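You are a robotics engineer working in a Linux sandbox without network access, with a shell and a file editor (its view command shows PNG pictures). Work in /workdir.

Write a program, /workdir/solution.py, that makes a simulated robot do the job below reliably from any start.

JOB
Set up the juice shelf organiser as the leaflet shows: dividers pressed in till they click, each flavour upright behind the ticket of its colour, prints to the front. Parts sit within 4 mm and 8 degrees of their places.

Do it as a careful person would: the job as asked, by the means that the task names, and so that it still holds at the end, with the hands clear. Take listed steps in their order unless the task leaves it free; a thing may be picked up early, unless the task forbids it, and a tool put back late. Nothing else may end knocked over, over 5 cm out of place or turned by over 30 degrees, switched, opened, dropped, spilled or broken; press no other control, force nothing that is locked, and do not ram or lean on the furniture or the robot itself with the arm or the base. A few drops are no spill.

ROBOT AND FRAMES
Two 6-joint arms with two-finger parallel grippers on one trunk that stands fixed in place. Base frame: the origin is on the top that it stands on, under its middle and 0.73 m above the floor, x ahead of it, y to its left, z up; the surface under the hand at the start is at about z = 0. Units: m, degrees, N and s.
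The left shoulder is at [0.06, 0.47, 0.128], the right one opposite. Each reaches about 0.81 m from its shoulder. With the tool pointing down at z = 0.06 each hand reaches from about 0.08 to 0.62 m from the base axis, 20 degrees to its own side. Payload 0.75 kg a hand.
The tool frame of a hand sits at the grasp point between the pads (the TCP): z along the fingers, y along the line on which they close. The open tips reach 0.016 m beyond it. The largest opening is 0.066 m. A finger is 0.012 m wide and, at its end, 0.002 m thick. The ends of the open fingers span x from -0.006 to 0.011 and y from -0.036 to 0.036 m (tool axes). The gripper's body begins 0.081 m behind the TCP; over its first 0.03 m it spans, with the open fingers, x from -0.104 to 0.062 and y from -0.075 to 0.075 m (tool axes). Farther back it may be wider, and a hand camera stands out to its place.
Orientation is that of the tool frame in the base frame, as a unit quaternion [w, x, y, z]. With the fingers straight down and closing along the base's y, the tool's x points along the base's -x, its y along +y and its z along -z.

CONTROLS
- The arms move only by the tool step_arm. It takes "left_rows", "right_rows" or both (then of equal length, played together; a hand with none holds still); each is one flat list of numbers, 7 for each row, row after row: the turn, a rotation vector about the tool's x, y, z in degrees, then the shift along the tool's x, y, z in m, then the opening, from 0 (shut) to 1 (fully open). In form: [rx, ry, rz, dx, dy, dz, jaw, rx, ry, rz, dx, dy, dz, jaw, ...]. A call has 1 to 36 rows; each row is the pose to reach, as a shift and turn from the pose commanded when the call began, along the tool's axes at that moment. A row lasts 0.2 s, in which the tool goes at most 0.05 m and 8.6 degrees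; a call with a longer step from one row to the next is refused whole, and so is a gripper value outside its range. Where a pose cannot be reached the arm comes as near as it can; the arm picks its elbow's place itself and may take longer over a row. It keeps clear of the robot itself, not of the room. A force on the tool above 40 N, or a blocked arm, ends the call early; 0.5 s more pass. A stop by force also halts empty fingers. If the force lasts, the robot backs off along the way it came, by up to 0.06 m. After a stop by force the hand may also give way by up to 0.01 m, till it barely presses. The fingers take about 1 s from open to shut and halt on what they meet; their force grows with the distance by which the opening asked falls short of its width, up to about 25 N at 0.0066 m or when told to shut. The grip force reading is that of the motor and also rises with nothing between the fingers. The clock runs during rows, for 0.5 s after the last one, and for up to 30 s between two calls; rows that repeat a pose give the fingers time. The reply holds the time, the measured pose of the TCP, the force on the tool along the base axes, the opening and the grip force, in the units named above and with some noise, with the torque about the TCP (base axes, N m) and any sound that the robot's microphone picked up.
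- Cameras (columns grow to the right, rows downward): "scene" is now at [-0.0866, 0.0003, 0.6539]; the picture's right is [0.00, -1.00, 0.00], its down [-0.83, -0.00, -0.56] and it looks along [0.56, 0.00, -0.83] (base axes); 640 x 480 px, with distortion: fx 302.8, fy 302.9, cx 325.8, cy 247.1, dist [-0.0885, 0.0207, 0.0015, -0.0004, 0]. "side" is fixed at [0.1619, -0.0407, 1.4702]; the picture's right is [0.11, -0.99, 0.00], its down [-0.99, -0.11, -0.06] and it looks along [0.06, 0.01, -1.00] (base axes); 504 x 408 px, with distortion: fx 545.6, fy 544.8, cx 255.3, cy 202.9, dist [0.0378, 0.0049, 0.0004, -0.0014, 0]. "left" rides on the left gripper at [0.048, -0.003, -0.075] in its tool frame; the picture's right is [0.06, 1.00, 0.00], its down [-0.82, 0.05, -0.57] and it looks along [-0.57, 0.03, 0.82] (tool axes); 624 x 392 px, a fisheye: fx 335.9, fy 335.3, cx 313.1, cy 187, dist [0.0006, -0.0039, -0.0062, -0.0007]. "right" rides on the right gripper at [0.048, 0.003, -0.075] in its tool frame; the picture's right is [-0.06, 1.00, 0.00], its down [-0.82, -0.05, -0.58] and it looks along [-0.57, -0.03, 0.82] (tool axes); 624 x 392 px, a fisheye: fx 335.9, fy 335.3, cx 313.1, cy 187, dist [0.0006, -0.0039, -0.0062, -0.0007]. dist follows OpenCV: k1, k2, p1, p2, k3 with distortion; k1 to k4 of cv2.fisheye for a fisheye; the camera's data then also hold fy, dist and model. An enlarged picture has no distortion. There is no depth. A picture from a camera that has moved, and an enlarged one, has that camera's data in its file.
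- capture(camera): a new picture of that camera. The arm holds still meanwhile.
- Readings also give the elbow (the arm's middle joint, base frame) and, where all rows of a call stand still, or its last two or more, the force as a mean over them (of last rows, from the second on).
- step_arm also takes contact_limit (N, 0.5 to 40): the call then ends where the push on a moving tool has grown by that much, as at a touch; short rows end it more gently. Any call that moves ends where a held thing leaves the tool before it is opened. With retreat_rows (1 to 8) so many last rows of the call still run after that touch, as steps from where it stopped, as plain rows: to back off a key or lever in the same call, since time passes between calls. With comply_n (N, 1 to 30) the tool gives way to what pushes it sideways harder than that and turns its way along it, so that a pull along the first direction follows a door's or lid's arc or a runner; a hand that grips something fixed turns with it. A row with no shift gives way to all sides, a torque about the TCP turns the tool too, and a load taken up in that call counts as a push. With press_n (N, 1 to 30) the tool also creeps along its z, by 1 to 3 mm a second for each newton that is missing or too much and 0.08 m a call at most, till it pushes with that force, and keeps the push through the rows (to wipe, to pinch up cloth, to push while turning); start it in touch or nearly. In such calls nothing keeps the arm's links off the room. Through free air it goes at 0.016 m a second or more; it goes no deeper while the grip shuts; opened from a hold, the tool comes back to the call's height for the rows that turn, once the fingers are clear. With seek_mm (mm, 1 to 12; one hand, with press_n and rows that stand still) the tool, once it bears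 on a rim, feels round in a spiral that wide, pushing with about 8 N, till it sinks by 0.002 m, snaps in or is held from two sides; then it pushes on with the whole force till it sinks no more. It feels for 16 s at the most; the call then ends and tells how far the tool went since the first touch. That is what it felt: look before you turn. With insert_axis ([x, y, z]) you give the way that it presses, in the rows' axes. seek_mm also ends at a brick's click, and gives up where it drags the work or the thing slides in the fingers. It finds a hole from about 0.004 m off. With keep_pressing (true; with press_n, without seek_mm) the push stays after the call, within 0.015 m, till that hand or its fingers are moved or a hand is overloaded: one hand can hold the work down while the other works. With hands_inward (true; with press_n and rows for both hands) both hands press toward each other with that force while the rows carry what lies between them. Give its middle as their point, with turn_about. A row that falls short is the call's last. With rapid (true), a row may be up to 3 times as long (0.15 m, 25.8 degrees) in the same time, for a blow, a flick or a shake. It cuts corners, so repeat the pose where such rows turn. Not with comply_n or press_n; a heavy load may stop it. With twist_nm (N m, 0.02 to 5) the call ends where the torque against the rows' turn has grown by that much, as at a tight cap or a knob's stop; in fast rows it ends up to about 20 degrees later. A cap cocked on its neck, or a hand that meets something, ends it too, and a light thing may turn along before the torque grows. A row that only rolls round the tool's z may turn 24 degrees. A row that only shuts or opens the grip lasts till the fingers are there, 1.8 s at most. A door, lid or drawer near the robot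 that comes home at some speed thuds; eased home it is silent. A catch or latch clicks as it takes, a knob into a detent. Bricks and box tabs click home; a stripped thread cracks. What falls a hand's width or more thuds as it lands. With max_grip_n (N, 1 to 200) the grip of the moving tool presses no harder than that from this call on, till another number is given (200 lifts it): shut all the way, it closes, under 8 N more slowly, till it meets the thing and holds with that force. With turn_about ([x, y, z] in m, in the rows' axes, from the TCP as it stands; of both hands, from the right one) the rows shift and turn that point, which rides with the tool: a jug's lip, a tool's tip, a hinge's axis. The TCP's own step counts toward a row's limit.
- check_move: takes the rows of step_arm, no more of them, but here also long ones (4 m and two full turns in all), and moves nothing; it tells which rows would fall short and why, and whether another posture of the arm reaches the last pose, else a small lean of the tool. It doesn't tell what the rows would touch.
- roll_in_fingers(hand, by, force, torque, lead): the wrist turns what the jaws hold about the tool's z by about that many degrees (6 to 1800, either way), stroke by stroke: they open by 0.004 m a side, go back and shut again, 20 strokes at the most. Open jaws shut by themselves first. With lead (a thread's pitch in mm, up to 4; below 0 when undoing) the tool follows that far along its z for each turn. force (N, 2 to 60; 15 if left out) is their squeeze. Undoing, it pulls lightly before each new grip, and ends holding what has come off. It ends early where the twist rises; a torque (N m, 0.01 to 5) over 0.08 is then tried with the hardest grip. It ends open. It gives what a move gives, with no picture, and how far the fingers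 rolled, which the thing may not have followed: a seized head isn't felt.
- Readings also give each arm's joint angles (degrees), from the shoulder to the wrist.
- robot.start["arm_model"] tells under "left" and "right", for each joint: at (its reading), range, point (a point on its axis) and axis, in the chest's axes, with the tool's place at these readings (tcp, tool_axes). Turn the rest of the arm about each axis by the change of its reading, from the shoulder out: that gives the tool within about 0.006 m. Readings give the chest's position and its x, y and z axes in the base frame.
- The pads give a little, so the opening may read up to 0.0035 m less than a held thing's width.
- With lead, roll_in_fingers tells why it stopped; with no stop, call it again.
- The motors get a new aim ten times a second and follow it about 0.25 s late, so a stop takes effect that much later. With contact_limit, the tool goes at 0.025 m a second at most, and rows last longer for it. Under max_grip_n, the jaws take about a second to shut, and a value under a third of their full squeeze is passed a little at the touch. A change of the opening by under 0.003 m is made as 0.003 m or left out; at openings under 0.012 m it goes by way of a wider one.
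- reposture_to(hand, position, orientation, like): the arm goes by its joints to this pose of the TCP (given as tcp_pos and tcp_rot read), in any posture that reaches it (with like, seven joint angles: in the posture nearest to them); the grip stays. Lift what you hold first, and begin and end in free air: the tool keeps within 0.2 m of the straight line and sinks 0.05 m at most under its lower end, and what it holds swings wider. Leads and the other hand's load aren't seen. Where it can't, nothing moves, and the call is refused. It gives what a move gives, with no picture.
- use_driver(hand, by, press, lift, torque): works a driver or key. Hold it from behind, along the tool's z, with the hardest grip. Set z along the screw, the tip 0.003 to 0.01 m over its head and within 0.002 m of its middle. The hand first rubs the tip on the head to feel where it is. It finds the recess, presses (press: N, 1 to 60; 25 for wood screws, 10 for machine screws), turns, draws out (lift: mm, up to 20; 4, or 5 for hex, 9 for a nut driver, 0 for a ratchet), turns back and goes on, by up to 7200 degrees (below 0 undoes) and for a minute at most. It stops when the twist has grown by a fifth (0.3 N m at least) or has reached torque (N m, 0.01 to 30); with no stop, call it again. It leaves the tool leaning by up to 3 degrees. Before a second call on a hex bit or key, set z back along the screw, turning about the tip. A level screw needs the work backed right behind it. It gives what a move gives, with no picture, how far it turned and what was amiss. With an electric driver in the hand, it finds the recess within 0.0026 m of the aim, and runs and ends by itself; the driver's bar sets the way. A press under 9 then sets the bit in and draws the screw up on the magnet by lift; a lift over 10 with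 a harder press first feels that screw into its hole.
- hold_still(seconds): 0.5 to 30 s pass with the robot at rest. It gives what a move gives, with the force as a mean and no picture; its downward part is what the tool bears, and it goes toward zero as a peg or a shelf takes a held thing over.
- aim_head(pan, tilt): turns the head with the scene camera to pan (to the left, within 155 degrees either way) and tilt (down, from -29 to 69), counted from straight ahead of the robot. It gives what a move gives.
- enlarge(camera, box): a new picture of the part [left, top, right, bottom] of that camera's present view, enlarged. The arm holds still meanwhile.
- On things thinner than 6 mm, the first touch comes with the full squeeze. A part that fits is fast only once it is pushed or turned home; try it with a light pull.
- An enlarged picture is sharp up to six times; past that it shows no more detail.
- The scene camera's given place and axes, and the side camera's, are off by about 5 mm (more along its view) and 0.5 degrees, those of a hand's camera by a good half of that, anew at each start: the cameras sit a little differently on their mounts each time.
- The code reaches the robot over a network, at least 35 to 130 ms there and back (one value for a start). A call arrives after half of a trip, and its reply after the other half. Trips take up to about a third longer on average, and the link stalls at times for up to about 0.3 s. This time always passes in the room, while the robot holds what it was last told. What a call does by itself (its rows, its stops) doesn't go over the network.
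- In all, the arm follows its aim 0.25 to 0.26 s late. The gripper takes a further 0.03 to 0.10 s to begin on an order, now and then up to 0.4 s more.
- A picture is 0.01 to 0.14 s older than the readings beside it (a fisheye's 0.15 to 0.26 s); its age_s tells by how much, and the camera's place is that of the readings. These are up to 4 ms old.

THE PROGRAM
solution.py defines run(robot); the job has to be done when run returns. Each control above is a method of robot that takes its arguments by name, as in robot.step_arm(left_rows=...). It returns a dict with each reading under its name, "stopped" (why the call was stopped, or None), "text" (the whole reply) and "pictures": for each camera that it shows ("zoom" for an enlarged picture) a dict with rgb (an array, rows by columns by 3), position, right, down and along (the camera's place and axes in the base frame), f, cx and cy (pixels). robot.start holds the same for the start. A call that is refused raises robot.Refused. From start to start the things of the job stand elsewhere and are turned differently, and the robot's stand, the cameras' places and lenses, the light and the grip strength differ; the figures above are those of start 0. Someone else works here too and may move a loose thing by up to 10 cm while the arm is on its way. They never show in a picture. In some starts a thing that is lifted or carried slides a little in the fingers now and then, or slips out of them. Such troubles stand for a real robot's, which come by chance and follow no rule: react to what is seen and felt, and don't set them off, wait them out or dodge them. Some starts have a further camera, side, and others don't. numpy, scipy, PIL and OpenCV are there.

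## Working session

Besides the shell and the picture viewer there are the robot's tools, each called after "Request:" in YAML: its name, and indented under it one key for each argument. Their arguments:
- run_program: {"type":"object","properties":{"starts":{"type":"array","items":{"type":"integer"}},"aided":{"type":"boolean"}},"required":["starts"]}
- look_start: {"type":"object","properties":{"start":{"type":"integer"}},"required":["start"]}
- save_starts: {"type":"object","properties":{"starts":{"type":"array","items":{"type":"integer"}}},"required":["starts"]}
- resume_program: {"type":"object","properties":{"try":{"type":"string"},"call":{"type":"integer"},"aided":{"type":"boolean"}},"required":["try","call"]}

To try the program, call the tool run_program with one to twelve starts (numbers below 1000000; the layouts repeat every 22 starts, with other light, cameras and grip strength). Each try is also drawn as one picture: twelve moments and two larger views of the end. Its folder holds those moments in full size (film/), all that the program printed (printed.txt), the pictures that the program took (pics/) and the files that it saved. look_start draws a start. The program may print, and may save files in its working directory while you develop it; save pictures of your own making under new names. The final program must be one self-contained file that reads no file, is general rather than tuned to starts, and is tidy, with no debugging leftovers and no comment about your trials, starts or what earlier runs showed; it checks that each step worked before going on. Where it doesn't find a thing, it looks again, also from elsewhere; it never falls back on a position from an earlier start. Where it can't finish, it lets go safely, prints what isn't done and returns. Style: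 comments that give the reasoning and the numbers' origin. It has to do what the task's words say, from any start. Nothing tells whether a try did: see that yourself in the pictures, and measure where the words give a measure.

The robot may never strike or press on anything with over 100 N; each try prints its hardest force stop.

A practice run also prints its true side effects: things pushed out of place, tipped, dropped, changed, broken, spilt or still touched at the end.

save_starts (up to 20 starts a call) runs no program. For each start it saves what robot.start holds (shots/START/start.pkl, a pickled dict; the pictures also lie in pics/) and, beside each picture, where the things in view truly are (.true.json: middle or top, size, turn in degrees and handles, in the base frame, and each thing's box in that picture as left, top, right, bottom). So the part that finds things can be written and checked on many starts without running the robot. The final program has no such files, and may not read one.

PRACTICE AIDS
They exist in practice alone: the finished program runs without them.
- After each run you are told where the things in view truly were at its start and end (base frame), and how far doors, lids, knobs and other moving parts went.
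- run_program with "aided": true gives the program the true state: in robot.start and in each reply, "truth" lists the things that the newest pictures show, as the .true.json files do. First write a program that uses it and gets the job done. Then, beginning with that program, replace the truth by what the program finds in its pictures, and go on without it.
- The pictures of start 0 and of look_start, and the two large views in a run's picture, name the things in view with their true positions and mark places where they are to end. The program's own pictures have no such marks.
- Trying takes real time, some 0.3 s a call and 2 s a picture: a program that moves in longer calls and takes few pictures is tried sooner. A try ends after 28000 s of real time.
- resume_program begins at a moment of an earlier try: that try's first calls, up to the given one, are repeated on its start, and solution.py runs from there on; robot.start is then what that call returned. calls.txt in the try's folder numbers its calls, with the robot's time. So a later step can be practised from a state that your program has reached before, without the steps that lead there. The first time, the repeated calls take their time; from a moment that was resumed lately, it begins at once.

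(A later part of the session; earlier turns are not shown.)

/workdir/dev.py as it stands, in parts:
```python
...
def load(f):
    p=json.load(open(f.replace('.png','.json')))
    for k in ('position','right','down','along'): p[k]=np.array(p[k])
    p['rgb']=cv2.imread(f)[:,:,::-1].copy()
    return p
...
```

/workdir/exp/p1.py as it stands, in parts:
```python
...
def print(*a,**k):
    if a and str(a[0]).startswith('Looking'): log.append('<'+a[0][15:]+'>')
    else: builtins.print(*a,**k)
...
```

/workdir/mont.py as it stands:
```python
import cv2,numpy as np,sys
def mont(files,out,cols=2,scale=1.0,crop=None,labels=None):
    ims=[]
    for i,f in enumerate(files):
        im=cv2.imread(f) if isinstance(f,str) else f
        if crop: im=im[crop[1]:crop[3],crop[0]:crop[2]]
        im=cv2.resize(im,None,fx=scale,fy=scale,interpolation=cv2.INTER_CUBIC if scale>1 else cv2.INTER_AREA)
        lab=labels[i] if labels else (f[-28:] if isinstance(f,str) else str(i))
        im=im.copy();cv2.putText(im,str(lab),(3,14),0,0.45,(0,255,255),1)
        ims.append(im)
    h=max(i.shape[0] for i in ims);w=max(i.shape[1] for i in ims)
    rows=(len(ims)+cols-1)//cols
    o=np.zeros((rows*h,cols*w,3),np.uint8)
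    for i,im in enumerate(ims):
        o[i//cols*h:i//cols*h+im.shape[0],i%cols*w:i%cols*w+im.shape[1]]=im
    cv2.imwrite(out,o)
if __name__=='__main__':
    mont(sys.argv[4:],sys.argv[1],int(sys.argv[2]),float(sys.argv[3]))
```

```bash
cd /workdir && cat src/h_world.py
```

```text
# ------------------------------------------------------------------ what is known of the table


def pointing_down(x, y, z, yaw=0.0):
    return flat_pose(x, y, z, yaw) @ turn(EY, math.pi)


class Head:
    """The scene camera.  It is aimed once, so that its pose can be learned."""

    def __init__(self, robot, pan, tilt):
        self.robot = robot
        robot.aim_head(pan=pan, tilt=tilt)
        self.wide = robot.capture(camera="scene")["pictures"]["scene"]
        self.nominal = camera_pose(self.wide)
        self.rig = Rig(self.nominal)

    def enlarged(self, box):
        zoom = self.robot.enlarge(camera="scene", box=box)["pictures"]["zoom"]
        return View(zoom["rgb"], zoom["f"], (zoom["cx"], zoom["cy"]), self.rig, inv(self.nominal) @ camera_pose(zoom))

    def picture(self, point, radius):
        c = apply(inv(self.rig.T), point)
        xy, (k1, k2) = c[:2] / c[2], self.wide["dist"][:2]
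        uv = xy * (1 + k1 * (xy @ xy) + k2 * (xy @ xy) ** 2) * self.wide["f"] + [self.wide["cx"], self.wide["cy"]]
        half = min(200, max(40, radius / c[2] * self.wide["f"]))
        return self.enlarged(box_around(uv, 4 * half / 3, half, *self.wide["rgb"].shape[1::-1]))

    def whole_table(self):
        """Twelve enlarged pictures as one; those in the middle come first and set the brightness."""
        cells = sorted(itertools.product(range(4), range(3)), key=lambda c: abs(c[0] - 1.5) + 0.6 * abs(c[1] - 1))
        tiles = [self.enlarged([34 + 144 * i, 70 + 108 * j, 184 + 144 * i, 182 + 108 * j]) for i, j in cells]
        return reproject(tiles, self.rig, np.eye(4), 1100, (1100, 660), (2200, 1210))


class World:
    """The robot, and where the things are believed to be."""

    def __init__(self, robot, pan, tilt):
        self.arms = [Arm(robot, "left"), Arm(robot, "right")]
        for arm in self.arms:
            arm.reposture(arm.joints(self.parking(arm)))
        self.head = Head(robot, pan, tilt)
        # The head's post leans back from its foot by 12 degrees or more.
        self.fixed = [Body(POST_FOOT, np.eye(4), margin=5 * MM), Body(POST, shift(x=6 * MM) @ turn(EY, -12 * DEG), margin=8 * MM)]
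        self.deck = self.tray = self.board = self.leaflet = self.table = None
        self.things, self.lanes = [], FLAVOURS
        self.ghosts = []  # where lost things were; the arms keep clear of that till the head has looked
        self.mirages = []  # shadows and dark corners that the head has taken for back stops
        self.missing = [Body(CARTON, None, name + " carton", name) for name in FLAVOURS * 2]
        self.missing += [Body(STOP, None, "back stop", "stop") for _ in LANES]

    @property
    def flats(self):
        return [body for body in (self.deck, self.tray, self.board) if body]

    def bodies(self, *without):
        return [b for b in self.flats + [self.leaflet] + self.things if b and b not in without]

    def robot_bodies(self):
        return [body for arm in self.arms for body in arm.bodies()] + self.fixed[:1]

    def other(self, arm):
        return self.arms[arm is self.arms[0]]

    def space(self, arm):
        doubt = 0 if arm.sightings else 0.02  # an arm that hasn't been measured yet is some degrees off
        return Space(arm, [Body(b.shape, b.T, margin=b.margin + doubt)
                           for b in self.bodies() + self.ghosts + self.fixed + self.other(arm).bodies()])

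    def own_space(self, arm, *without):
        """The space that an arm will have when the other is parked."""
        return Space(arm, self.bodies(*without) + self.fixed + self.other(arm).bodies()[:1])

    def move_flat(self, flat, T):
        for body in self.things:
            if body.on is flat:
                body.T = T @ inv(flat.T) @ body.T
        flat.T = T

    def add(self, body):
        body.on = next((flat for flat in self.flats if level_at(body.middle, [flat]) > 0), None)
        self.things.append(body)
        body.placed = False

    def lose(self, body):
        self.things = [b for b in self.things if b is not body]
        self.missing.append(body)
        self.ghosts.append(body.at(body.T))

    def vacant_slots(self, shape):
        """The poses in which a plate can be put back on the tray."""
        slots = [b for b in stock_on(self.tray.T) if b.shape is shape]
        return [b.T @ turn(EZ, a) for b in slots for a in (0, math.pi)
                if all(np.linalg.norm(b.middle - other.middle) > 0.015 for other in self.things)]

    # -- moving about

    def travel(self, arm, T):
        goal, opening = arm.joints(T), max(arm.opening, arm.jaw * FULL_OPENING)
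        legs = goal is not None and self.space(arm).route(arm.q, goal, opening, arm.load)
        if not legs:
            raise Trouble(f"no clear way for the {arm.hand} hand")
        arm.local = np.eye(4) if apart(arm.T, T)[0] > 0.05 else arm.local
        arm.follow(*legs)

    @staticmethod
    def parking(arm):
        """Out to the side, where the arm hides nothing of the table from the head."""
        return pointing_down(0.27, 0.48 * arm.side, 0.28)

    def park(self, arm):
        if apart(arm.T, self.parking(arm))[0] > 0.03:
            self.travel(arm, self.parking(arm))
        if not arm.in_step:
            arm.reposture(arm.q)

    # -- looking with the head

    def picture_table(self):
        for arm in self.arms:
            self.park(arm)
        self.table, self.ghosts = None, []
        self.table = self.head.whole_table()
        self.table.blockers = self.robot_bodies()
        return self.table

    def first_survey(self):
        view = self.picture_table()
        deck = find_deck(view)
        tray, board = find_tray_and_board(view, [deck[1]])
        if min(deck[0], tray[0]) < 0.45:
            raise Trouble("can't make out the deck and the tray")
        level_camera(view, [fit for fit in (deck, tray, board) if fit and fit[0] > 0.55])
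        self.deck, self.tray, self.board = deck[1], Body(TRAY, tray[1].T, "tray"), board and board[1]
        self.leaflet = find_leaflet(view, self.flats)[1]
        self.leaflet.margin = 3 * MM
        self.fixed.append(Body(WALL, level_part(self.leaflet.T), margin=0.01))
        for body in stock_on(self.tray.T):
            self.add(body)
            body.placed = True
        self.search(view)
        # A ticket's colour is in the band along its top; the leaflet's view from above shows each lane's.
        tickets = [body for body in self.things if body.shape is TICKET]
        bands = [patch_on(ticket.T, (-22, 22), -2.4, (33, 42)) for ticket in tickets]
        for ticket, name in zip(tickets, flavours_at(view, bands, self.things)):
            ticket.name, ticket.tint = name + " ticket", name
        panels = [patch_on(self.leaflet.T, (x - 7, x + 7), -0.5, (42, 68)) for x in (125, 151.5, 178)]
        self.lanes = flavours_at(view, panels, self.things)
        view.made.clear()

    def search(self, view, mirages=()):
        """Looks for the things that are missing, first where they were last."""
        for body in [b for b in self.missing if b.shape in PLATES]:
            trial, others = body.at(body.T), self.bodies()
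            beliefs = [near_to(trial, body.T, 1.5 * MM, 1.5 * DEG)]
            align([view], [trial], others, [trial], beliefs, (6, 4, 3, 3), 250)
            if evidence([view], trial, others)[1] > 0.4 and unsteadiness(trial, self.flats) < 0.016:
                self.missing.remove(body)
                self.add(body)
        for shape in (CARTON, STOP):
            wanted = [body.tint for body in self.missing if body.shape is shape]
            for found in find_loose(view, wanted, self.bodies() + list(mirages), self.bodies() if shape is STOP else self.flats):
                body = next(b for b in self.missing if b.shape is shape and b.tint == found.tint)
                self.missing.remove(body)
                body.T = found.T
                self.add(body)
                if shape is CARTON:
                    turn_dot_back(view, body, self.bodies())

    def survey(self):
        """Checks that each thing is where it is believed to be, and looks for those that aren't."""
        view = self.picture_table()
        for flat in self.flats:
            others = self.bodies(flat)
            share, found, loose = best_fit(view, flat.shape, [flat.T], others, flat.name, (6, 4, 3, 3))
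            if share < 0.6:
                others = [b for b in others if b.on is not flat]
                share, found, loose = max((share, found, loose), find_again(view, flat, others), key=lambda f: f[0])
            if share > 0.4:
                self.move_flat(flat, moved_for(view, found, loose.T))
        for body in list(self.things):
            trial, others = body.at(body.T), self.bodies(body)
            # In the deck, the head sees a ticket only edge on.
            if seen_share(view, body, others) > 0.35 and not (body.shape is TICKET and body.on is self.deck):
                align([view], [trial], others, [trial], [near_to(trial, body.T, 2 * MM, 1.5 * DEG)], (6, 4, 3, 3), 250)
                if evidence([view], trial, others)[1] < 0.15:
                    self.lose(body)
        self.ghosts = []
        self.search(view, self.mirages)
        view.made.clear()
        self.hunt()

    def hunt(self):
        """Looks with the hands' cameras for what the head hasn't found, first where things hide the top from it."""
        spots = np.array([(x, y, 0.02) for x in np.arange(0.05, 0.66, 0.02) for y in np.arange(-0.6, 0.61, 0.02)])
        worth = 0.1 + hidden(spots, self.head.rig.T[:3, 3], self.bodies())
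        worth *= ~hidden(spots, 5 * EZ, [b for b in self.bodies() + self.robot_bodies() if b.shape is not TRAY])
        worth *= apply(inv(self.leaflet.T), spots)[:, 1] < 0
        for body in (b for b in self.missing if b.T is not None):
            worth += 1.0 * (np.linalg.norm(spots[:, :2] - body.middle[:2], axis=1) < 0.1)
        near = np.array([np.linalg.norm(spots - spot, axis=1) < 0.09 for spot in spots])
        for _ in range(14):
            if not self.missing:
                return
            k = (near @ worth).argmax()
            worth[near[k]] *= 0.3
            arm = self.stand_off(spots[near[k]], EZ)
            if arm:
                view = self.look(arm)
                self.search(view)
                worth[view.shows(view.project(spots), 30) & ~hidden(spots, view.T[:3, 3], self.bodies() + view.blockers)] *= 0.1
        self.mirages = []

    # -- looking with a hand

    def stand_off(self, points, normals):
        """Takes a free hand to where its camera sees most of some points on faces, and returns that arm, or None."""
        options = []
        for arm in (arm for arm in self.arms if not arm.held):
            for q in self.viewpoints(arm, points.mean(0), 8, -0.2):
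                eye = (arm.tool_at(q) @ arm.fisheye_mount)[:3, 3]
                facing = np.maximum(0, (normals * unit(eye - points)).sum(1)) * ~hidden(points, eye, self.bodies())
                options.append((facing.sum() / math.dist(eye, points.mean(0)), arm, q))
        if not options:
            return None
        _, arm, q = max(options, key=lambda option: option[0])
        self.park(self.other(arm))
        self.travel(arm, arm.tool_at(q))
        return arm

    def fix_rig(self, view, flat, spread):
        """Fits the camera's pose to a flat thing and what is placed on it.  Returns whether it could."""
        others, guess = self.bodies(), view.rig.T
        seen = [flat] + [b for b in self.things if b.on is flat and b.placed]

        def tried(T):
            view.rig.T = T
            align([view], seen, others, [view.rig], [near_to(view.rig, guess, *spread)], (8, 5, 3, 3), 400)
            shares, counts = np.transpose([support([view], body, others, 2.0) for body in seen])
            # Many edges run alike, so that a far match has to be a much better one.
            moved = math.dist(*(apply(inv(P), flat.middle) for P in (guess, view.rig.T)))
            return shares @ counts / (counts.sum() + 10) - min(0.2, moved / 0.1), view.rig.T

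        found = [tried(guess)]
        if found[0][0] < 0.75:
            view.rig.T = guess
            cameras = slide(view, seen, others, 70, np.radians([-2, 0, 2]), (0.98, 1, 1.02), 4)
            found += [tried(camera @ inv(view.mount)) for camera in cameras]
        share, T = max(found, key=lambda f: f[0])
        view.rig.T, view.share = T if share > 0.55 else guess, share
        return share > 0.55

    def look(self, arm, flat=None, point=None):
        """A picture from the hand.  A flat thing in it tells the tool's height and lean, and where that thing lies.
        If too little of that shows, it will do that the head sees it in its place."""
        view = arm.picture(point, 1.0)
        modelled, arm.local = view.rig.T, np.eye(4)
        view.blockers = hand_bodies(modelled, arm.opening)[:2] + arm.bodies()[7:]
        # The arm's model is good to about 2 mm.
        if flat and self.fix_rig(view, flat, (2 * MM, (0.3 * DEG, 0.3 * DEG, 0.7 * DEG))):
            T = level_part(modelled @ inv(view.rig.T) @ flat.T)
            view.rig.T = T @ inv(flat.T) @ view.rig.T
            self.move_flat(flat, T)
            arm.local = view.rig.T @ inv(modelled)
        elif flat and not self.lies_still(flat):
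            raise Trouble(f"the {flat.name} isn't where it was")
        view.blockers = hand_bodies(arm.T, arm.opening)[:2]
        return view

    def lies_still(self, flat):
        return any(math.dist(apply(inv(view.rig.T), flat.middle), apply(inv(self.head.rig.T), flat.middle)) < 6 * MM
                   for view in self.head_view(flat.middle, flat))

    def head_view(self, point, flat):
        """The head's close view of a place by a flat thing, as a list that is empty if it can't be matched to that."""
        view = self.head.picture(point, 0.1).on(Rig(self.head.rig.T))
        view.blockers = self.robot_bodies()
        matched = self.fix_rig(view, flat, (3 * MM, (0.1 * DEG, 0.1 * DEG, 0.5 * DEG)))
        view.blockers = [body for arm in self.arms for body in arm.bodies()[:7]]
        return [view] if matched else []

    def look_at(self, arm, body):
        """Finds a thing's pose from close by, before the hand goes for it."""
        slotted = body.on and body.shape in PLATES and tilt_of(body.T) < 5 * DEG
        view = self.look(arm, body.on if slotted or body.on is self.deck else None, body.middle)
        was, others = body.T, self.bodies(body)
        if slotted:
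            share = best_of([view], body, [was], others, lambda b: [near_to(b, was, 0.6 * MM, 0.5 * DEG)], (6, 4, 3, 3))
        else:
            share = self.refit(view, body)
        if body.shape is STOP and (share < 0.55 or tilt_of(body.T) > 5 * DEG):
            # From the head, a black thing's attitudes are easily taken for each other.
            unseen = np.zeros(view.rgb.shape[:2], np.float32)
            for blocker in view.blockers + [b for b in others if b.tint]:
                silhouette(view, blocker, unseen)
            fits = fit_near(view, "stop", view.project(apply(was, STOP.middle)), others, others, unseen)
            total, better, trial = max(fits + [(*settle_fit([view], body, others, others, (3,)), body)], key=lambda f: f[0])
            share, body.T = better, trial.T
        if share < 0.3:
            body.T = was
            self.mirages += [body.at(was)] if body.shape is STOP else []
            self.lose(body)
            raise Trouble(f"the {body.name} isn't where it was")
        if body.shape is CARTON:
            turn_dot_back(view, body, others)

    def refit(self, view, body):
        """Fits a loose thing that is within 2 cm or so of its believed pose."""
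        was, others = body.T, self.bodies(body)

        def fit(starts, tilt):
            return best_of([view], body, starts, others, lambda b: [
                near_to(b, b.T, 10 * MM, (tilt * DEG, tilt * DEG, 6 * DEG)), rests(b, others, 1.5 * MM)])

        reach = min(150, 0.025 * view.f / np.linalg.norm(body.middle - view.T[:3, 3]))
        cameras = slide(view, [body], others, reach, np.radians([-6, -3, 0, 3, 6]), (0.94, 0.97, 1, 1.03, 1.06), 4)
        starts = [was] + [view.T @ inv(camera) @ was for camera in cameras]
        top = body.shape.corners.max(0) * EZ
        if body.shape is CARTON and tilt_of(was) < 6 * DEG:  # from above, little shows of whether it stands straight
            share = fit([flat_pose(*apply(T, top) - top, yaw_of(T)) for T in starts], 0.5)
            if share > 0.55:
                return share
        share = fit(starts, 6)
        tipped = [nudge(body.T, np.r_[0, 0, 0, s * axis * 4 * DEG]) for axis in body.T[:3, :2].T for s in (-1, 1)]
        return fit([body.T] + [shift(*apply(body.T, top) - apply(T, top)) @ T for T in tipped], 6) if share < 0.6 else share

    def look_in_hand(self, arm, views):
        """Finds how the held thing sits in the fingers.  It may have swung about the pads or slid down."""
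        T, body, soft = arm.T, arm.held, arm.held.shape is CARTON
        pads, was = T @ shift(*PADS), T @ inv(arm.grip.tool)
        squeeze = 1 - np.abs(arm.grip.tool[:3, 1]) * (1 - arm.opening / (arm.grip.width + 0.5 * MM))
        seen = Body(carton_shape(squeeze) if soft else body.shape, was)

        def beliefs(slack):
            # The pads hold a plate square to them; a carton gives, and a back stop may be caught by its rib.
            cocked = 1.0 if soft else 0.3 if body.shape in PLATES else min(2, 0.4 * slack)
            spread = np.array([slack * MM, 0.5 * MM, slack * MM, cocked * DEG, slack * DEG, max(0.5, cocked) * DEG])
            return lambda trial: [([trial], lambda P: between(np.eye(4), inv(pads) @ P @ inv(was) @ pads) / spread)]

        def slid(angles, drops):
            return [shift(z=-drop * MM) @ pads @ turn(EY, a * DEG) @ inv(pads) @ was for a in angles for drop in drops]

        share = best_of(views, seen, [was], self.bodies(), beliefs(1.0))
        for slack, enough, starts in ((5, 0.55, slid((0, -3, 3), (-3, 0, 3))),
                                      (5, 0.3, slid((0, -6, 6, -11, 11, -17, 17, -24, 24), (0, 5, 10))),
                                      (20, 0, slid(range(-70, 71, 7), (0, 6)))):
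            trial = seen.at(was)
            better = best_of(views, trial, starts, self.bodies(), beliefs(slack))
            if better > (share + 0.05 if slack < 20 else 0.4):
                share, seen = better, trial
            if share > enough:
                break
        if share > 0.2:
            arm.grip = arm.grip._replace(tool=inv(seen.T) @ T)
        return share

    # -- learning the arms

    def viewpoints(self, arm, target, count, slope=-0.42):
        """Postures, as unlike as can be, from which the hand's camera sees a point from above the cartons.
        A line of sight with a slope of -0.42 to the tool's axis passes between the open fingertips."""
        space, found, sight = self.own_space(arm), [], unit([slope, 0, 1])
        outward = unit((target - arm.shoulder[:3, 3]) * [1, 1, 0])
        for distance in (0.29, 0.34, 0.4):
            for yaw, lean, aside in itertools.product(range(0, 360, 30), (-20, 0, 20, 35), (-20, 0, 20)):
                R = rot(np.cross(outward, EZ) * lean * DEG + outward * aside * DEG) @ pointing_down(0, 0, 0, yaw * DEG)[:3, :3]
                T = pose(R, target - R @ (distance * sight + arm.fisheye_mount[:3, 3]))
                q = arm.joints(T)
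                if q is not None and T[2, 3] > TALLEST + 0.06 and (R @ sight)[2] < -0.7 and space.gap(q, FULL_OPENING) > 0.029:
                    found.append(q)
            if len(found) > 8 * count:
                break
        found = np.reshape(found, (-1, 6))
        chosen = [found[np.abs(found[:, 3:] - [0, 1.5, 0]).sum(1).argmin()]] if len(found) else []
        while len(chosen) < min(count, len(found)):
            gaps = np.linalg.norm((found[:, None] - chosen) * [1, 1, 1, 1, 1, 0.3], axis=2).min(1)
            chosen.append(found[gaps.argmax()])
        return sorted(chosen, key=lambda q: q[5] * np.sign(np.mean(chosen, axis=0)[5] - arm.q[5] + 1e-6))

    def sight_camera(self, arm, view, anchor):
        """Finds the tool's pose from one of its pictures of a flat thing, for the arm's model."""
        guess, known = view.rig.T, len(arm.sightings)
        seen = [b for b in self.bodies(self.leaflet) if b is anchor or known == 0]
        reach, rolls = (170, np.arange(-8, 9, 2)) if known == 0 else (60, np.arange(-4, 5, 2))
        best = (0.0, None, None)
        for camera in slide(view, seen, self.bodies(), reach, np.radians(rolls), (0.92, 0.96, 1, 1.04, 1.08), 3):
            view.rig.T = camera @ inv(view.mount)
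            beliefs = [near_to(view.rig, guess, 0.02, 4 * DEG)]
            align([view], seen, self.bodies(), [view.rig], beliefs, (16, 10, 6), most=300)
            covariance = align([view], [anchor], self.bodies(), [view.rig], beliefs, (4, 3, 3))
            share, count = support([view], anchor, self.bodies())
            best = max(best, (share * (count > 100), view.rig.T, covariance), key=lambda b: b[0])
        share, T, covariance = best
        if share > 0.6:
            if anchor is not self.deck:
                # Only the height and the tilt count in full: the head can't place it exactly beside the deck.
                lever = np.cross(EZ, T[:3, 3] - anchor.T[:3, 3])
                loose = np.array([np.r_[4 * MM * EX, 0, 0, 0], np.r_[4 * MM * EY, 0, 0, 0], np.r_[lever, EZ] * 0.5 * DEG])
                covariance = covariance + loose.T @ loose
            return T, covariance
        return None

    def seat_camera(self, arm, views):
        """Finds how the camera sits on the hand, from the open fingers.  They alone stay sharp in the mean picture."""
        here = shift(z=1)  # any place off the top will do
        mean = np.mean([view.rgb for view in views], axis=0).astype(np.uint8)
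        view = View(mean, views[0].f, views[0].centre, Rig(here), inv(arm.camera_error) @ views[0].mount)
        fingers = hand_bodies(here, arm.opening)[:2]
        found = []
        for camera in slide(view, fingers, fingers, 60, (-0.01, 0, 0.01), np.arange(0.88, 1.16, 0.02), 3):
            view.rig.T = camera @ inv(view.mount)
            align([view], fingers, fingers, [view.rig], [near_to(view.rig, here, 6 * MM, 0.4 * DEG)], (12, 6, 3, 3, 3))
            found.append((sum(support([view], finger, fingers)[0] for finger in fingers), view.rig.T))
        arm.camera_error = inv(here) @ max(found, key=lambda f: f[0])[1]

    def calibrate(self, arm):
        """The readings are some degrees off.  Pictures of the deck and of the nearer plate tell by how much."""
        arm.fingers(FULL_OPENING)
        plate = min(self.flats[1:], key=lambda body: np.linalg.norm(body.middle - arm.shoulder[:3, 3]))
        shots = []
        for anchor, count in ((self.deck, 4), (plate, 2)):
            for q in self.viewpoints(arm, anchor.middle, count):
                self.travel(arm, arm.tool_at(q))
                shots.append((arm.picture(), arm.q, anchor))
        self.seat_camera(arm, [view for view, _, _ in shots])
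        for view, q, anchor in shots:
            view.rig.T, view.mount = arm.modelled(q), arm.camera_error @ view.mount
            view.blockers = hand_bodies(view.rig.T, arm.opening)[:2]
            sighting = self.sight_camera(arm, view, anchor)
            if sighting:
                arm.learn(q, *sighting)
        if len(arm.sightings) < 3:
            raise Trouble(f"the {arm.hand} hand's camera doesn't make out the deck")

    def get_ready(self):
        self.first_survey()
        for arm in self.arms:
            self.calibrate(arm)
            self.park(arm)
        # The arms were measured against the deck, so it must not have been moved meanwhile.
        if not self.lies_still(self.deck):
            raise Trouble("the deck isn't where it was")
        self.hunt()
```

```bash
cd /workdir && cat src/i_plan.py
```

```text
# ------------------------------------------------------------------ grips

# The tool's pose in the thing's frame, the width between the pads, how much less good it is than the best,
# and whether the thing may be set into the deck with it.
Grip = collections.namedtuple("Grip", "tool width cost final")
# How a hand gets to a thing and away with it: its opening, how far it backs off empty, the shifts that lift the
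# thing clear, and how tight all that is.
Access = collections.namedtuple("Access", "opening back lifts cost")
Move = collections.namedtuple("Move", "cost arm body grip goal access")

# Where each part can be pinched: the point (mm), the closing axis, the width (mm), the cost, and whether final.
# Pads on the edges of a plate are set 2 mm towards one face, so that the tips stay off the top if it lies flat.
PINCHES = {
    CARTON: [((0, 0, 99), EX, 46.5, 0, True), ((0, 0, 99), EY, 37, 0.3, False)] +
            [((0, 0, z), axis, width, cost, False) for z, cost in ((64, 0.3), (54, 0.5), (22, 0.5))
             for axis, width in ((EX, 46), (EY, 37))],
    STOP: [((0, -12, 62), EY, 4, 0, True), ((0, -12, 65), EY, 4, 0.1, True), ((0, -12, 60), EX, 36, 0.4, True), ((0, -3, 25), EX, 6, 0.5, True)] +
          [((x, -12, 62), EY, 4, 0.2, True) for x in (-8, 8)] +
          [((0, y, z), EX, 36, 0.7, True) for y in (-13.5, -10.2) for z in (60, 42)] +
          [((0, 0, 5), EX, 16, 1.0, False), ((0, 4, 13), EX, 36, 1.0, False), ((0, 0, 5), EY, 22, 1.0, False)],
    DIVIDER: [((0, 0, 35), EX, 4, 0, True)],
    TICKET: [((0, 0, 32), EY, 4, 0, True)],
}
# A carton of 0.2 kg needs 2 N or so; a hard grip would dent it.
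SQUEEZE = collections.defaultdict(lambda: 200, {CARTON: 9})


@functools.lru_cache(maxsize=None)
def grips(shape):
    """Each pinch from all round its closing axis, as far as the fingers and the palm stay clear of the thing.
    It is less good if they wouldn't when 2.5 mm too low."""
    found, thing = [], Pieces([Body(shape, np.eye(4))])
    for point, axis, width, cost, final in PINCHES[shape]:
        first = -EZ if axis[2] == 0 else -EX
        for y, angle in itertools.product((axis, -axis), np.radians(np.arange(0, 360, 10))):
            z = rot(axis * angle) @ first
            R = np.array([np.cross(y, z), y, z]).T
            tool = pose(R, np.array(point) * MM - R @ PADS)
            if min(thing.gap(hand_bodies(tool, (width + more) * MM)) for more in (2, 8)) > 0:
                tight = thing.gap(hand_bodies(shift(z=-2.5 * MM) @ tool, (width + 2) * MM)) < 0
                found.append(Grip(tool, width * MM, cost + 0.3 * tight, final and z[2] < -math.cos(52 * DEG)))
    return found


def stance_costs(arm, shape, poses, tools):
    """How awkward it is for an arm to have a thing at some poses with the tool at some poses on it, whatever is
    around; infinite where it can't be.  The two arrays are broadcast against each other."""
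    tools = poses @ tools
    lean = np.arccos(np.clip(-tools[..., 2, 2], -1, 1))
    spare = np.minimum(arm.spare(tools), arm.spare(shift(z=0.035) @ tools))
    # Pads hardly resist a swing, so a carton has to hang under them or be held at its middle.
    lever = np.linalg.norm((tools @ np.r_[PADS, 1] - poses @ np.r_[shape.middle, 1])[..., :2], axis=-1)
    possible = (lean < 72 * DEG) & (spare > 0) & ((lever < 11 * MM) | (shape is not CARTON))
    short = (shape is CARTON) * (arm.spare(shift(z=TALLEST) @ tools) < 0)  # it can't be lifted over another one
    return np.where(possible, lean_cost(lean) + 0.6 * np.maximum(0, 1 - spare / (15 * DEG)) + 0.35 * short, math.inf)


def lean_cost(lean):
    return 0.6 * (lean / (45 * DEG)) ** 2


def access(space, body, grip, T, plays, reserve=0.0):
    """The Access to a thing at T, or None.  The fingers open by the best of the `plays` on each side.
    The arm has to have `reserve` metres of its reach left."""
    arm, tool, own = space.arm, T @ grip.tool, Pieces([body.at(T)])
    q = arm.joints(tool)
    if q is None or space.gap(q, grip.width) < 0.2 * MM or space.arm_gap(q) < 4 * MM:
        return None

    def reached(pose_):
        there = arm.joints(shift(*reserve * unit((pose_ - arm.shoulder)[:3, 3])) @ pose_)
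        return there is not None and np.abs(there - q).max() < 60 * DEG and space.arm_gap(there) > 4 * MM

    openings = [min(FULL_OPENING, grip.width + 2 * play * MM) for play in plays]
    # A thing that has swung in the pads may seem to run into the fingers.
    grace = 2 * MM - min(0, own.gap(hand_bodies(tool, openings[-1])))
    room = [min(space.hand_gap(tool, w), (w - grip.width) / 2, own.gap(hand_bodies(tool, w)) + grace) for w in openings]
    opening, gap = next((w, r) for w, r in zip(openings, room) if r > max(room) - 0.4 * MM)
    if gap < 0.2 * MM:
        return None
    for back in np.array([15, 30, 45, 60, 80, 100, 125]) * MM:
        there = tool @ shift(z=-back)
        free = min(space.hand_gap(there, opening), own.gap(hand_bodies(there, opening)) + grace)
        if free < min(gap, 2 * MM) - MM or not reached(there):
            return None
        if back > 0.04 and free > 11 * MM:
            break
    else:
        return None

    def gaps(offset):
        moved = shift(*offset)
        return space.things.each_gap(hand_bodies(moved @ tool, grip.width) + [body.at(moved @ T)])

    # Nothing may come nearer to the thing than it is to begin with, or than 2 mm, give or take 1 mm.
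    floor = np.minimum(gaps(0 * EZ), 2 * MM) - MM
    sideways = [rot(EZ * (yaw_of(T) + k * math.pi / 2)) @ EX * 0.02 for k in range(4)]
    for up in np.array([14, 27, 40, 54, 75, 100, 135])[:, None] * MM * EZ:
        if (gaps(up) < floor).any() or not reached(shift(*up) @ tool):
            return None
        for lifts in [[up]] + [[up, up + step] for step in sideways] if up[2] > 0.02 else ():
            if gaps(lifts[-1]).min() > 11.5 * MM and (len(lifts) == 1 or (gaps(sum(lifts) / 2) >= floor).all() and
                                                      reached(shift(*lifts[-1]) @ tool)):
                return Access(opening, back, lifts, 0.25 * max(0, 5 - gap / MM))
    return None


# ------------------------------------------------------------------ choosing moves

TAKING, LEAVING = (9, 6, 4, 2.5), (4, 2.5)  # mm of play on each side of a thing


class Planner:
    def __init__(self, world):
        self.world = world
        self.failures = collections.Counter()  # makes the next try a different one

    def best(self, bodies, goals, final, arms=None, without=()):
        """The best Move of one of the bodies to one of the goals (cost, pose), or None."""
        extras, poses = np.array([cost for cost, _ in goals]), np.reshape([T for _, T in goals], (-1, 4, 4))
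        takes = []
        for arm, body in itertools.product(arms or self.world.arms, bodies if goals else ()):
            if arm.held is not body and (arm.held or body not in self.world.things):
                continue
            choices = [arm.grip] if arm.held else [grip for grip in grips(body.shape) if grip.final or not final]
            tools, costs = np.array([grip.tool for grip in choices]), np.zeros(len(choices))
            if not arm.held:
                # Of equal grips, that is better which the hand is already turned for.
                turned = np.arccos(np.clip((np.sum(arm.T[:3, :3] * (body.T @ tools)[:, :3, :3], (1, 2)) - 1) / 2, -1, 1))
                costs = (stance_costs(arm, body.shape, body.T, tools) + 0.3 * np.minimum(1, turned / (30 * DEG)) +
                         [grip.cost + self.failures[body, id(grip)] for grip in choices])
            space = self.world.own_space(arm, body, *without)
            takes += [(costs[k] + extras + stance_costs(arm, body.shape, poses, tools[k]), space, body, choices[k])
                      for k in np.flatnonzero(costs < math.inf)]
        best, tried = Move(math.inf, *[None] * 5), 0
        for costs, space, body, grip in sorted(takes, key=lambda take: take[0].min()):
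            if costs.min() >= best.cost or tried > 50:
                break
            way = None if space.arm.held else access(space, body, grip, body.T, TAKING)
            if way or space.arm.held:
                # The thing may turn out to sit otherwise in the fingers, for which some reach is kept in hand.
                costs, tried, reserve = costs + (way.cost if way else 0), tried + 1, 7 * MM if way else 0
                for k in np.argsort(costs)[:12]:
                    there = costs[k] < best.cost and access(space, body, grip, poses[k], LEAVING, reserve)
                    if there and costs[k] + there.cost < best.cost:
                        best = Move(costs[k] + there.cost, space.arm, body, grip, poses[k], way)
        return best if best.arm else None

    def free_poses(self, body, ups, kept_clear):
        """Poses of a thing, each with a cost, that have room around them and lie wholly on the top or on one plate."""
        world, cell = self.world, 5 * MM
        origin = np.array([REACHED[0][0], REACHED[1][0]])
        taken = np.zeros([int(np.ptp(span) / cell) for span in REACHED[::-1]], np.uint8)
        pedestals = [arm.bodies()[0] for arm in world.arms]
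        for other in world.bodies(body) + world.fixed + pedestals + list(kept_clear):
            for k, solid in enumerate(other.shape.solids):
                hull = cv2.convexHull(np.round((apply(other.T, solid.core)[:, :2] - origin) / cell).astype(np.int32))
                if k == 0 and other in (world.tray, world.board):
                    cv2.polylines(taken, [hull], True, 1)
                else:
                    cv2.fillConvexPoly(taken, hull, 1)
        distances = cv2.distanceTransform(1 - taken, cv2.DIST_L2, 5) * cell

        def room(points):
            return lookup(distances, (np.reshape(points, (1, -1, 2)) - origin) / cell).min()

        # Both arms work well within these bounds, and the cloths lie beyond them.
        spots = sorted((15 * max(0, 0.08 - room((x, y))) + 1.5 * math.dist((x, y), body.middle[:2]), x, y)
                       for x, y in itertools.product(np.arange(0.12, 0.47, 0.01), np.arange(-0.38, 0.385, 0.01))
                       if room((x, y)) > 0.032 and 0.2 < min(math.dist((x, y), arm.shoulder[:2, 3]) for arm in world.arms) < 0.5)
        chosen, poses = [], []
        for cost, x, y in spots:
            if len(chosen) < 10 and all(math.dist((x, y), other) > 0.06 for other in chosen):
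                chosen.append((x, y))
                for R in turns_about_z(ups, 30):
                    place = np.array([x, y, level_at((x, y), world.flats) - (body.shape.rim @ R[2]).min()])
                    T = pose(R, place - R @ body.shape.middle * [1, 1, 0])
                    moved = apart(T, body.T)[0] > 0.02 or apart(T, body.T)[1] > 20 * DEG
                    if moved and room(apply(T, body.shape.rim[::5])[:, :2]) > 0.01:
                        poses.append((cost, T))
        return poses

    def raising_costs(self, body, poses):
        """How awkward it would be to stand a thing up again if it lay at each of some poses."""
        handy = [grip for grip in grips(body.shape) if grip.tool[2, 2] < -0.6]
        tools, spaces = np.array([grip.tool for grip in handy]), [self.world.own_space(arm, body) for arm in self.world.arms]
        own = [grip.cost + lean_cost(math.acos(min(1, -grip.tool[2, 2]))) for grip in handy]
        for T in poses:
            costs = np.array([own + stance_costs(space.arm, body.shape, T, tools) for space in spaces])
            costs[:, np.abs(tools[:, :3, 1] @ T[2, :3]) > 0.3] = math.inf  # one finger would have to get under it
            best = zip(*np.unravel_index(np.argsort(costs, axis=None)[:4], costs.shape))
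            yield next((costs[a, k] for a, k in best if costs[a, k] < 2.5 and all(
                spaces[a].hand_gap(T @ tools[k] @ shift(z=-back), handy[k].width + 0.012) > 2 * MM for back in (0, 0.05))), math.inf)

    def aside(self, body, kept_clear=(), without=(), arms=None):
        """A Move that stands a thing on a free spot, or failing that, lays it down so that it can be stood up.
        A plate can stand only in a slot."""
        if body.shape in PLATES:
            return self.best([body], [(0, T) for T in self.world.vacant_slots(body.shape)], True, arms, without)
        move = self.best([body], self.free_poses(body, [EZ], kept_clear), False, arms, without)
        if not move:
            goals = self.free_poses(body, face_ups(body.shape), kept_clear)
            costs = self.raising_costs(body, [T for _, T in goals])
            move = self.best([body], [(a + b, T) for (a, T), b in zip(goals, costs) if b < math.inf], False, arms, without)
        return move

    def in_the_way(self, move, loose):
        """Those of the loose things that the hand or its load would meet on a move."""
        swept = []
        for T in (move.body.T, move.goal):
            tool = T @ move.grip.tool
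            for step in np.linspace(0, 0.06, 4):
                swept += hand_bodies(tool @ shift(z=-step), min(FULL_OPENING, move.grip.width + 8 * MM))
                swept += [move.body.at(shift(z=step) @ T)]
        return Pieces(loose).near(swept, 8 * MM)

    def burdens(self, body, loose):
        """The loose things that lie or lean on a body."""
        touching = Pieces([b for b in loose if b is not body]).near([body], 3 * MM)
        return [b for b in touching if unsteadiness(b, [f for f in self.world.flats if f is not body]) > 2 * MM]

    # -- the deck

    def ticket_reach(self, T):
        """How far the arm by the tray has to reach to the tickets' slots in a deck at T, while any are on the tray.
        Leaning the hand doesn't help there, since it can lean only in the ticket's plane."""
        world = self.world
        if all(body.on is world.deck for body in world.things if body.shape is TICKET):
            return 0.0
        shoulder = min((arm.parts()[0][:2, 3] for arm in world.arms), key=lambda p: math.dist(p, world.tray.middle[:2]))
        return max(math.dist(shoulder, apply(T, (x * MM, -66 * MM, 0))[:2]) for x in LANES)

    def is_handy(self, T):
        return (0.19 < T[0, 3] < 0.255 and abs(T[1, 3]) < 0.055 and abs(math.sin(yaw_of(T))) < math.sin(17 * DEG) and
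                self.ticket_reach(T) < 0.568)

    def work_places(self):
        """Poses of the deck, with costs, in which both arms reach all of it with the tool nearly upright: its long
        side points away from the robot, midway between the shoulders and as near as the head's post allows."""
        places = [(4 * abs(x - 0.22) + 8 * abs(y) + abs(yaw) / 40, flat_pose(x, y, 0, yaw * DEG + flip))
                  for x in (0.205, 0.22, 0.24) for y in (-0.04, -0.025, -0.012, 0, 0.012, 0.025, 0.04)
                  for yaw in (-12, 0, 12) for flip in (0, math.pi)]
        return [(cost + 8 * max(0, self.ticket_reach(T) - 0.52), T) for cost, T in places if self.ticket_reach(T) < 0.555]

    def deck_way(self, loose):
        """The poses along which to slide the deck to a work place, and the loose things that are in the way."""
        world, start, options = self.world, self.world.deck.T, []
        riders = [b for b in world.things if b.on is world.deck and b not in loose]
        hard = Pieces(world.bodies(world.deck, *loose, *riders) + world.fixed)
        floor = np.minimum(hard.each_gap([world.deck]), 9 * MM) - 2 * MM
        for cost, goal in self.work_places():
            angle = wrap(yaw_of(goal) - yaw_of(start))
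            for pivot in (None, goal[:2, 3], start[:2, 3], (0.22, -0.03), (0.22, 0.03), (0.27, 0), (0.32, 0)):
                way = [start, goal] if pivot is None else [start, *(flat_pose(*pivot, 0, yaw_of(T)) for T in (start, goal)), goal]
                length = sum(apart(a, b)[0] for a, b in zip(way, way[1:]))
                options.append((cost + 0.25 * abs(angle) + length, way))
        best = (math.inf, None, [])
        for cost, way in sorted(options, key=lambda o: o[0]):
            if cost >= best[0]:
                break
            poses = [nudge(a, between(a, b) * t) for a, b in zip(way, way[1:])
                     for t in np.linspace(0, 1, 2 + int((apart(a, b)[0] + 0.14 * apart(a, b)[1]) / 0.012))[1:]]
            if all((hard.each_gap([world.deck.at(T)]) >= floor).all() for T in poses):
                met = Pieces(loose).near([world.deck.at(T) for T in [start] + poses], 12 * MM)
                if cost + 0.8 * len(met) < best[0]:
                    best = (cost + 0.8 * len(met), poses, met)
        return best[1:]

    def deck_grip(self, poses, loose):
        """An arm and a Grip for sliding the deck, and the loose things that are in the hand's way.
        The fingers go 9 mm into two of the sockets, or pinch a divider that has clicked in."""
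        world, deck = self.world, self.world.deck
        choices = [Grip(shift(x * MM, 36 * MM, 10 * MM) @ turn(EX, lean * DEG) @ pointing_down(0, 0, 0, side * math.pi / 2) @
                        shift(*-PADS), 49.4 * MM, abs(lean) / 20, False)
                   for x in (-33, 33) for side in (-1, 1) for lean in (0, -10, 10, -20, 20)]
        options = [(arm, grip, None) for arm in world.arms for grip in choices]
        for body in world.things:
            if body.on is deck and body.shape is DIVIDER and body not in loose:
                options += [(arm, grip._replace(tool=inv(deck.T) @ body.T @ grip.tool, cost=1), body)
                            for arm in world.arms for grip in grips(DIVIDER) if grip.tool[2, 2] < -0.9]
        found = []
        for arm, grip, handle in options:
            if arm.held:
                continue
            opening = grip.width + 7 * MM
            tools = [T @ grip.tool for T in [shift(z=0.05) @ deck.T, deck.T] + poses[::2] + [shift(z=0.05) @ poses[-1]]]
            path = [arm.joints(T) for T in tools]
            if any(q is None for q in path) or np.abs(np.diff(path, axis=0)).max() > 40 * DEG:
                continue
            riders = [b for b in world.things if b.on is deck and b not in loose]
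            space = world.own_space(arm, deck, *loose, *riders)
            if (Pieces([b for b in riders if b is not handle]).gap(hand_bodies(tools[1], opening)) > MM and
                    all(space.gap(q, opening) > 3 * MM for q in path)):
                met = Pieces(loose).near([b for T in tools for b in hand_bodies(T, opening)], 8 * MM)
                spare = arm.spare(np.array(tools)).min()
                found.append((grip.cost + 2 * len(met) + max(0, 1 - spare / (20 * DEG)), arm, grip, met))
        return min(found, key=lambda f: f[0])[1:] if found else None
```

```bash
cd /workdir && ls runs/028_start33/dbg | sed -n '1,400p' | awk -F_ '$1>=515 && $1<=560' | tr '\n' ' '; ./lg 028_start33 512 545 | cut -c1-220 | head -40; python3 mont.py v/m.jpg 2 0.6 runs/028_start33/dbg/0521_at0.jpg runs/028_start33/dbg/0536_at0.jpg
```

```text
0518_check.pkl 0518_check0.jpg 0518_check1.jpg 0521_at.pkl 0521_at0.jpg 0534_survey.pkl 0534_survey0.jpg 0536_at.pkl 0536_at0.jpg 0549_survey.pkl 0549_survey0.jpg 0551_at.pkl 0551_at0.jpg 512 1146    f 2 [0.1 0.6 0.4 -0.1 -0.1 -0.2] [-0.1 3.1 6.2]
514 1148  look deck [0.1 0.1 0 0 0 0] local [-0.2 -0.6 -1.0 -0.3 0 0] sup 0.66 240
514 1148  lower orange carton True [161.9 0.6 16.0] lean 10 [0.5 0 0.4 -0.1 -0.2 -0.2] [66.5 0 76.4] TRUE [65.8 0.3 76.0] yaw -1 tilt 1
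517 1152  look deck [0.1 0 0 0 0 0.2] local [0.2 -0.1 -0.6 0 -0.1 0] sup 0.69 74
518 1152  sight 0.57 2
518 1152  check back orange carton True 2.4 mm 1.1 deg [66.7 1.0 74.9] TRUE [65.8 0.3 76.0] yaw -1 tilt 0
521 1162  look_at guava carton [0.0 0 0 0 0 0] share -0.30
521 1162 PRINT Looking again: the guava carton isn't where it was
534 1168  search [('guava carton', '[293.0 -548.4 27.9]', '85', '0.75')] 0
534 1168 survey missing []
536 1178  look_at guava carton [0.0 0 0 0 0 0] share -0.49
536 1178 PRINT Looking again: the guava carton isn't where it was
```

View /workdir/v/m.jpg

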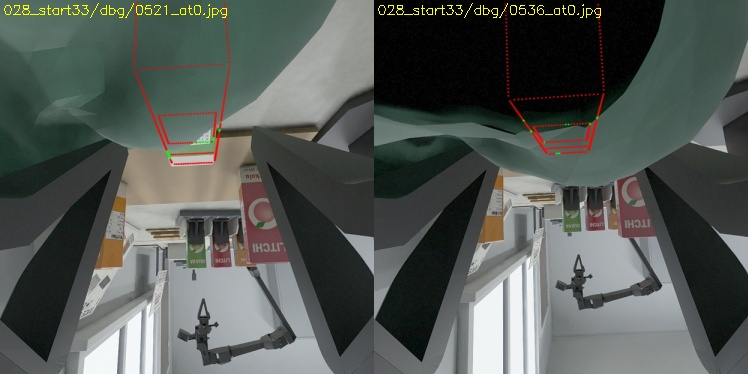

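```bash
cd /workdir && ls runs/028_start33 | head; python3 - <<'E'
import cv2
im=cv2.imread('/workdir/runs/028_start33/dbg/0534_survey0.jpg'); print(im.shape)
h,w=im.shape[:2]
cv2.imwrite('/workdir/v/m.jpg', cv2.resize(im,None,fx=1100/w,fy=1100/w))
E
./lg 028_start33 519 521 | cut -c1-250; cat shots/11/pics/*scene*.true.json | python3 -c "
import json,sys
d=json.load(sys.stdin)
for t in (d if isinstance(d,list) else d.get('things',d)):
    print(str(t)[:170])
" | head -40
```

```text
calls.txt
dbg
film
film.png
log.txt
pics
printed.txt
snap
solution.py
(1210, 2200, 3)
521 1162  look_at guava carton [0.0 0 0 0 0 0] share -0.30
521 1162 PRINT Looking again: the guava carton isn't where it was
{'name': 'lane deck', 'centre': [0.287, -0.06, 0.008], 'size': [0.224, 0.16, 0.016], 'yaw': 84.0, 'tilt': 0, 'foot_top_z': [0.0, 0.016], 'box': [282, 193, 380, 254]}
{'name': 'back stop', 'centre': [0.372, 0.258, 0.045], 'size': [0.036, 0.028, 0.072], 'yaw': 32.0, 'tilt': 4, 'foot_top_z': [0.007, 0.082], 'box': [190, 180, 207, 211]}
{'name': 'back stop', 'centre': [0.495, 0.202, 0.018], 'size': [0.036, 0.028, 0.072], 'yaw': 118.0, 'tilt': 90, 'foot_top_z': [0.0, 0.036], 'box': [209, 156, 239, 173]}
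{'name': 'back stop', 'centre': [0.274, 0.258, 0.045], 'size': [0.036, 0.028, 0.072], 'yaw': -51.0, 'tilt': 4, 'foot_top_z': [0.007, 0.082], 'box': [180, 224, 205, 246]}
{'name': 'guava shelf ticket', 'centre': [0.215, 0.23, 0.031], 'size': [0.05, 0.004, 0.046], 'yaw': -90.0, 'tilt': 0, 'foot_top_z': [0.008, 0.054], 'box': [189, 251, 217,
{'name': 'litchi shelf ticket', 'centre': [0.215, 0.38, 0.031], 'size': [0.05, 0.004, 0.046], 'yaw': -90.0, 'tilt': 0, 'foot_top_z': [0.008, 0.054], 'box': [122, 258, 152
{'name': 'orange shelf ticket', 'centre': [0.215, 0.305, 0.031], 'size': [0.05, 0.004, 0.046], 'yaw': -90.0, 'tilt': 0, 'foot_top_z': [0.008, 0.054], 'box': [155, 254, 18
{'name': 'guava drink carton', 'centre': [0.107, -0.24, 0.06], 'size': [0.047, 0.038, 0.12], 'yaw': 10.0, 'tilt': 0, 'foot_top_z': [0.0, 0.12], 'box': [409, 251, 452, 296
{'name': 'litchi drink carton', 'centre': [0.21, -0.379, 0.068], 'size': [0.047, 0.038, 0.12], 'yaw': 3.0, 'tilt': 0, 'foot_top_z': [0.008, 0.128], 'box': [457, 199, 503,
{'name': 'orange drink carton', 'centre': [0.255, -0.315, 0.068], 'size': [0.047, 0.038, 0.12], 'yaw': 43.0, 'tilt': 0, 'foot_top_z': [0.008, 0.128], 'box': [424, 183, 46
{'name': 'guava drink carton', 'centre': [0.297, -0.554, 0.028], 'size': [0.047, 0.038, 0.12], 'yaw': 92.0, 'tilt': 85, 'foot_top_z': [0.0, 0.056], 'box': [494, 181, 553,
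{'name': 'litchi drink carton', 'centre': [0.425, -0.233, 0.068], 'size': [0.047, 0.038, 0.12], 'yaw': 117.0, 'tilt': 0, 'foot_top_z': [0.008, 0.128], 'box': [377, 129, 4
{'name': 'orange drink carton', 'centre': [0.422, -0.346, 0.068], 'size': [0.047, 0.038, 0.12], 'yaw': -151.0, 'tilt': 0, 'foot_top_z': [0.008, 0.128], 'box': [418, 127, 
{'name': 'lane divider', 'centre': [0.385, 0.41, 0.034], 'size': [0.004, 0.14, 0.052], 'yaw': -90.0, 'tilt': 0, 'foot_top_z': [0.008, 0.06], 'box': [126, 178, 145, 230]}
{'name': 'lane divider', 'centre': [0.385, 0.374, 0.034], 'size': [0.004, 0.14, 0.052], 'yaw': -90.0, 'tilt': 0, 'foot_top_z': [0.008, 0.06], 'box': [141, 176, 159, 229]}
{'name': 'lane divider', 'centre': [0.385, 0.338, 0.034], 'size': [0.004, 0.14, 0.052], 'yaw': -90.0, 'tilt': 0, 'foot_top_z': [0.008, 0.06], 'box': [156, 175, 172, 227]}
```

View /workdir/v/m.jpg

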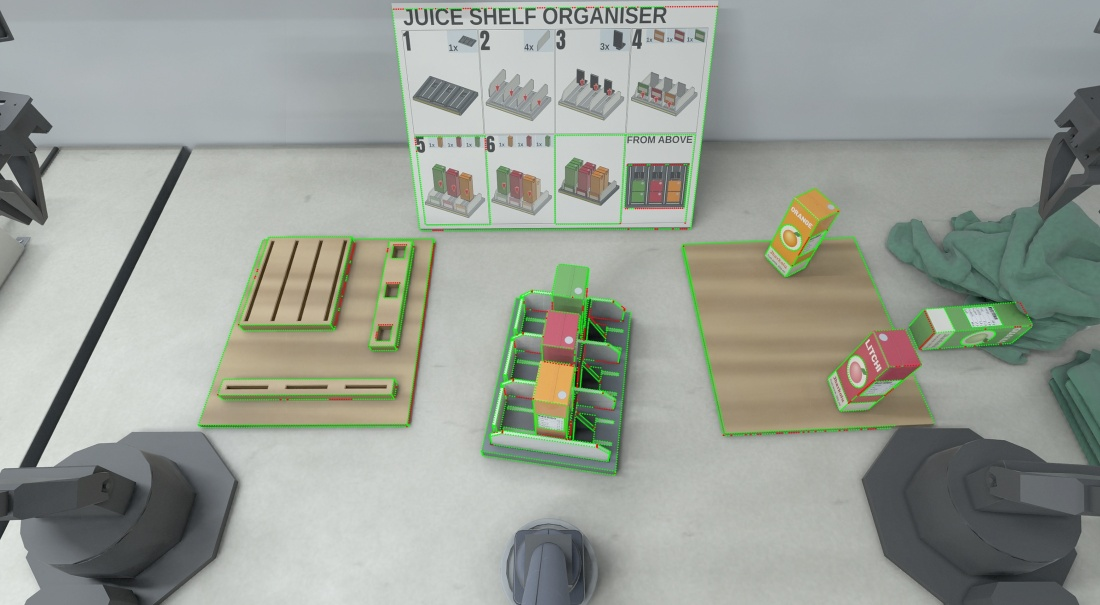

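```bash
cd /workdir && grep -l "left the tool" runs/*/log.txt runs/*/printed.txt 2>/dev/null | tr '\n' ' '; echo; grep -h "left the tool" runs/*/log.txt | cut -c1-160 | head; echo; ./lg 028_start33 78 112 | cut -c1-200 | head -50
```

```text
runs/025_start29/log.txt runs/028_start31/log.txt runs/013_start0/printed.txt runs/025_start29/printed.txt runs/028_start31/printed.txt 
775 1695 STOPPED step_arm stopped in row 14 (right hand): the held thing left the tool; the commanded pose is now the measured one
775 1695 PRINT Looking again: stopped in row 14 (right hand): the held thing left the tool; the commanded pose is now the measured one
54 132 STOPPED step_arm stopped in row 6 (left hand): the held thing left the tool; the commanded pose is now the measured one
54 132 PRINT Looking again: stopped in row 6 (left hand): the held thing left the tool; the commanded pose is now the measured one

78 164  gripped 2.9 [0.7 0.4 0.3 -0.2 -0.1 0]
81 174  look deck [-0.4 0.3 0 0 0 0] local [0 -0.1 0 0 0 0] sup 0.92 384
82 174  in_hand divider [0 -0.9 0 0.1 0 0] share 0.67 views 2 open 2.9 [-100.1 2.7 60.0] 
87 188    f 0 [-1.0 0.6 9.8 0 0.1 0] [7.7 -14.2 2.7]
88 191    f 8 [0.5 0.2 9.6 0 -0.1 0.1] [4.1 -6.5 1.1]
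89 193    f 15 [-0.5 2.7 5.5 0.1 0.2 0] [-2.3 4.5 7.2]
90 196    f 8 [-0.4 1.8 5.6 0.7 0.3 -0.1] [0.8 -3.2 2.3]
91 198    f 16 [-0.2 1.7 5.1 0.3 0.1 -0.1] [-4.6 6.8 13.6]
92 200  lower divider False [324.9 -23.9 4.0] lean 0 [-0.3 1.6 5.4 0.3 0 0] [-99.3 1.4 35.4] 
95 204  look deck [-0.6 0.7 0 0 0 0] local [-0.1 0 -0.1 0 0.1 0] sup 0.86 385
96 204  in_hand divider [-0.2 3.3 0.1 4.5 0.1 0.1] share 0.63 views 2 open 2.9 [-99.0 2.2 56.9] 
98 213  look deck [0.5 -0.9 0 0 0 0] local [0 0.2 0.2 0.1 0 0] sup 0.90 500
99 213  in_hand divider [0.3 0 0.4 0 -0.2 -0.1] share 0.76 views 2 open 2.9 [-99.5 -0.2 53.8] 
101 218 PRINT Looking again: the left hand has met something
```

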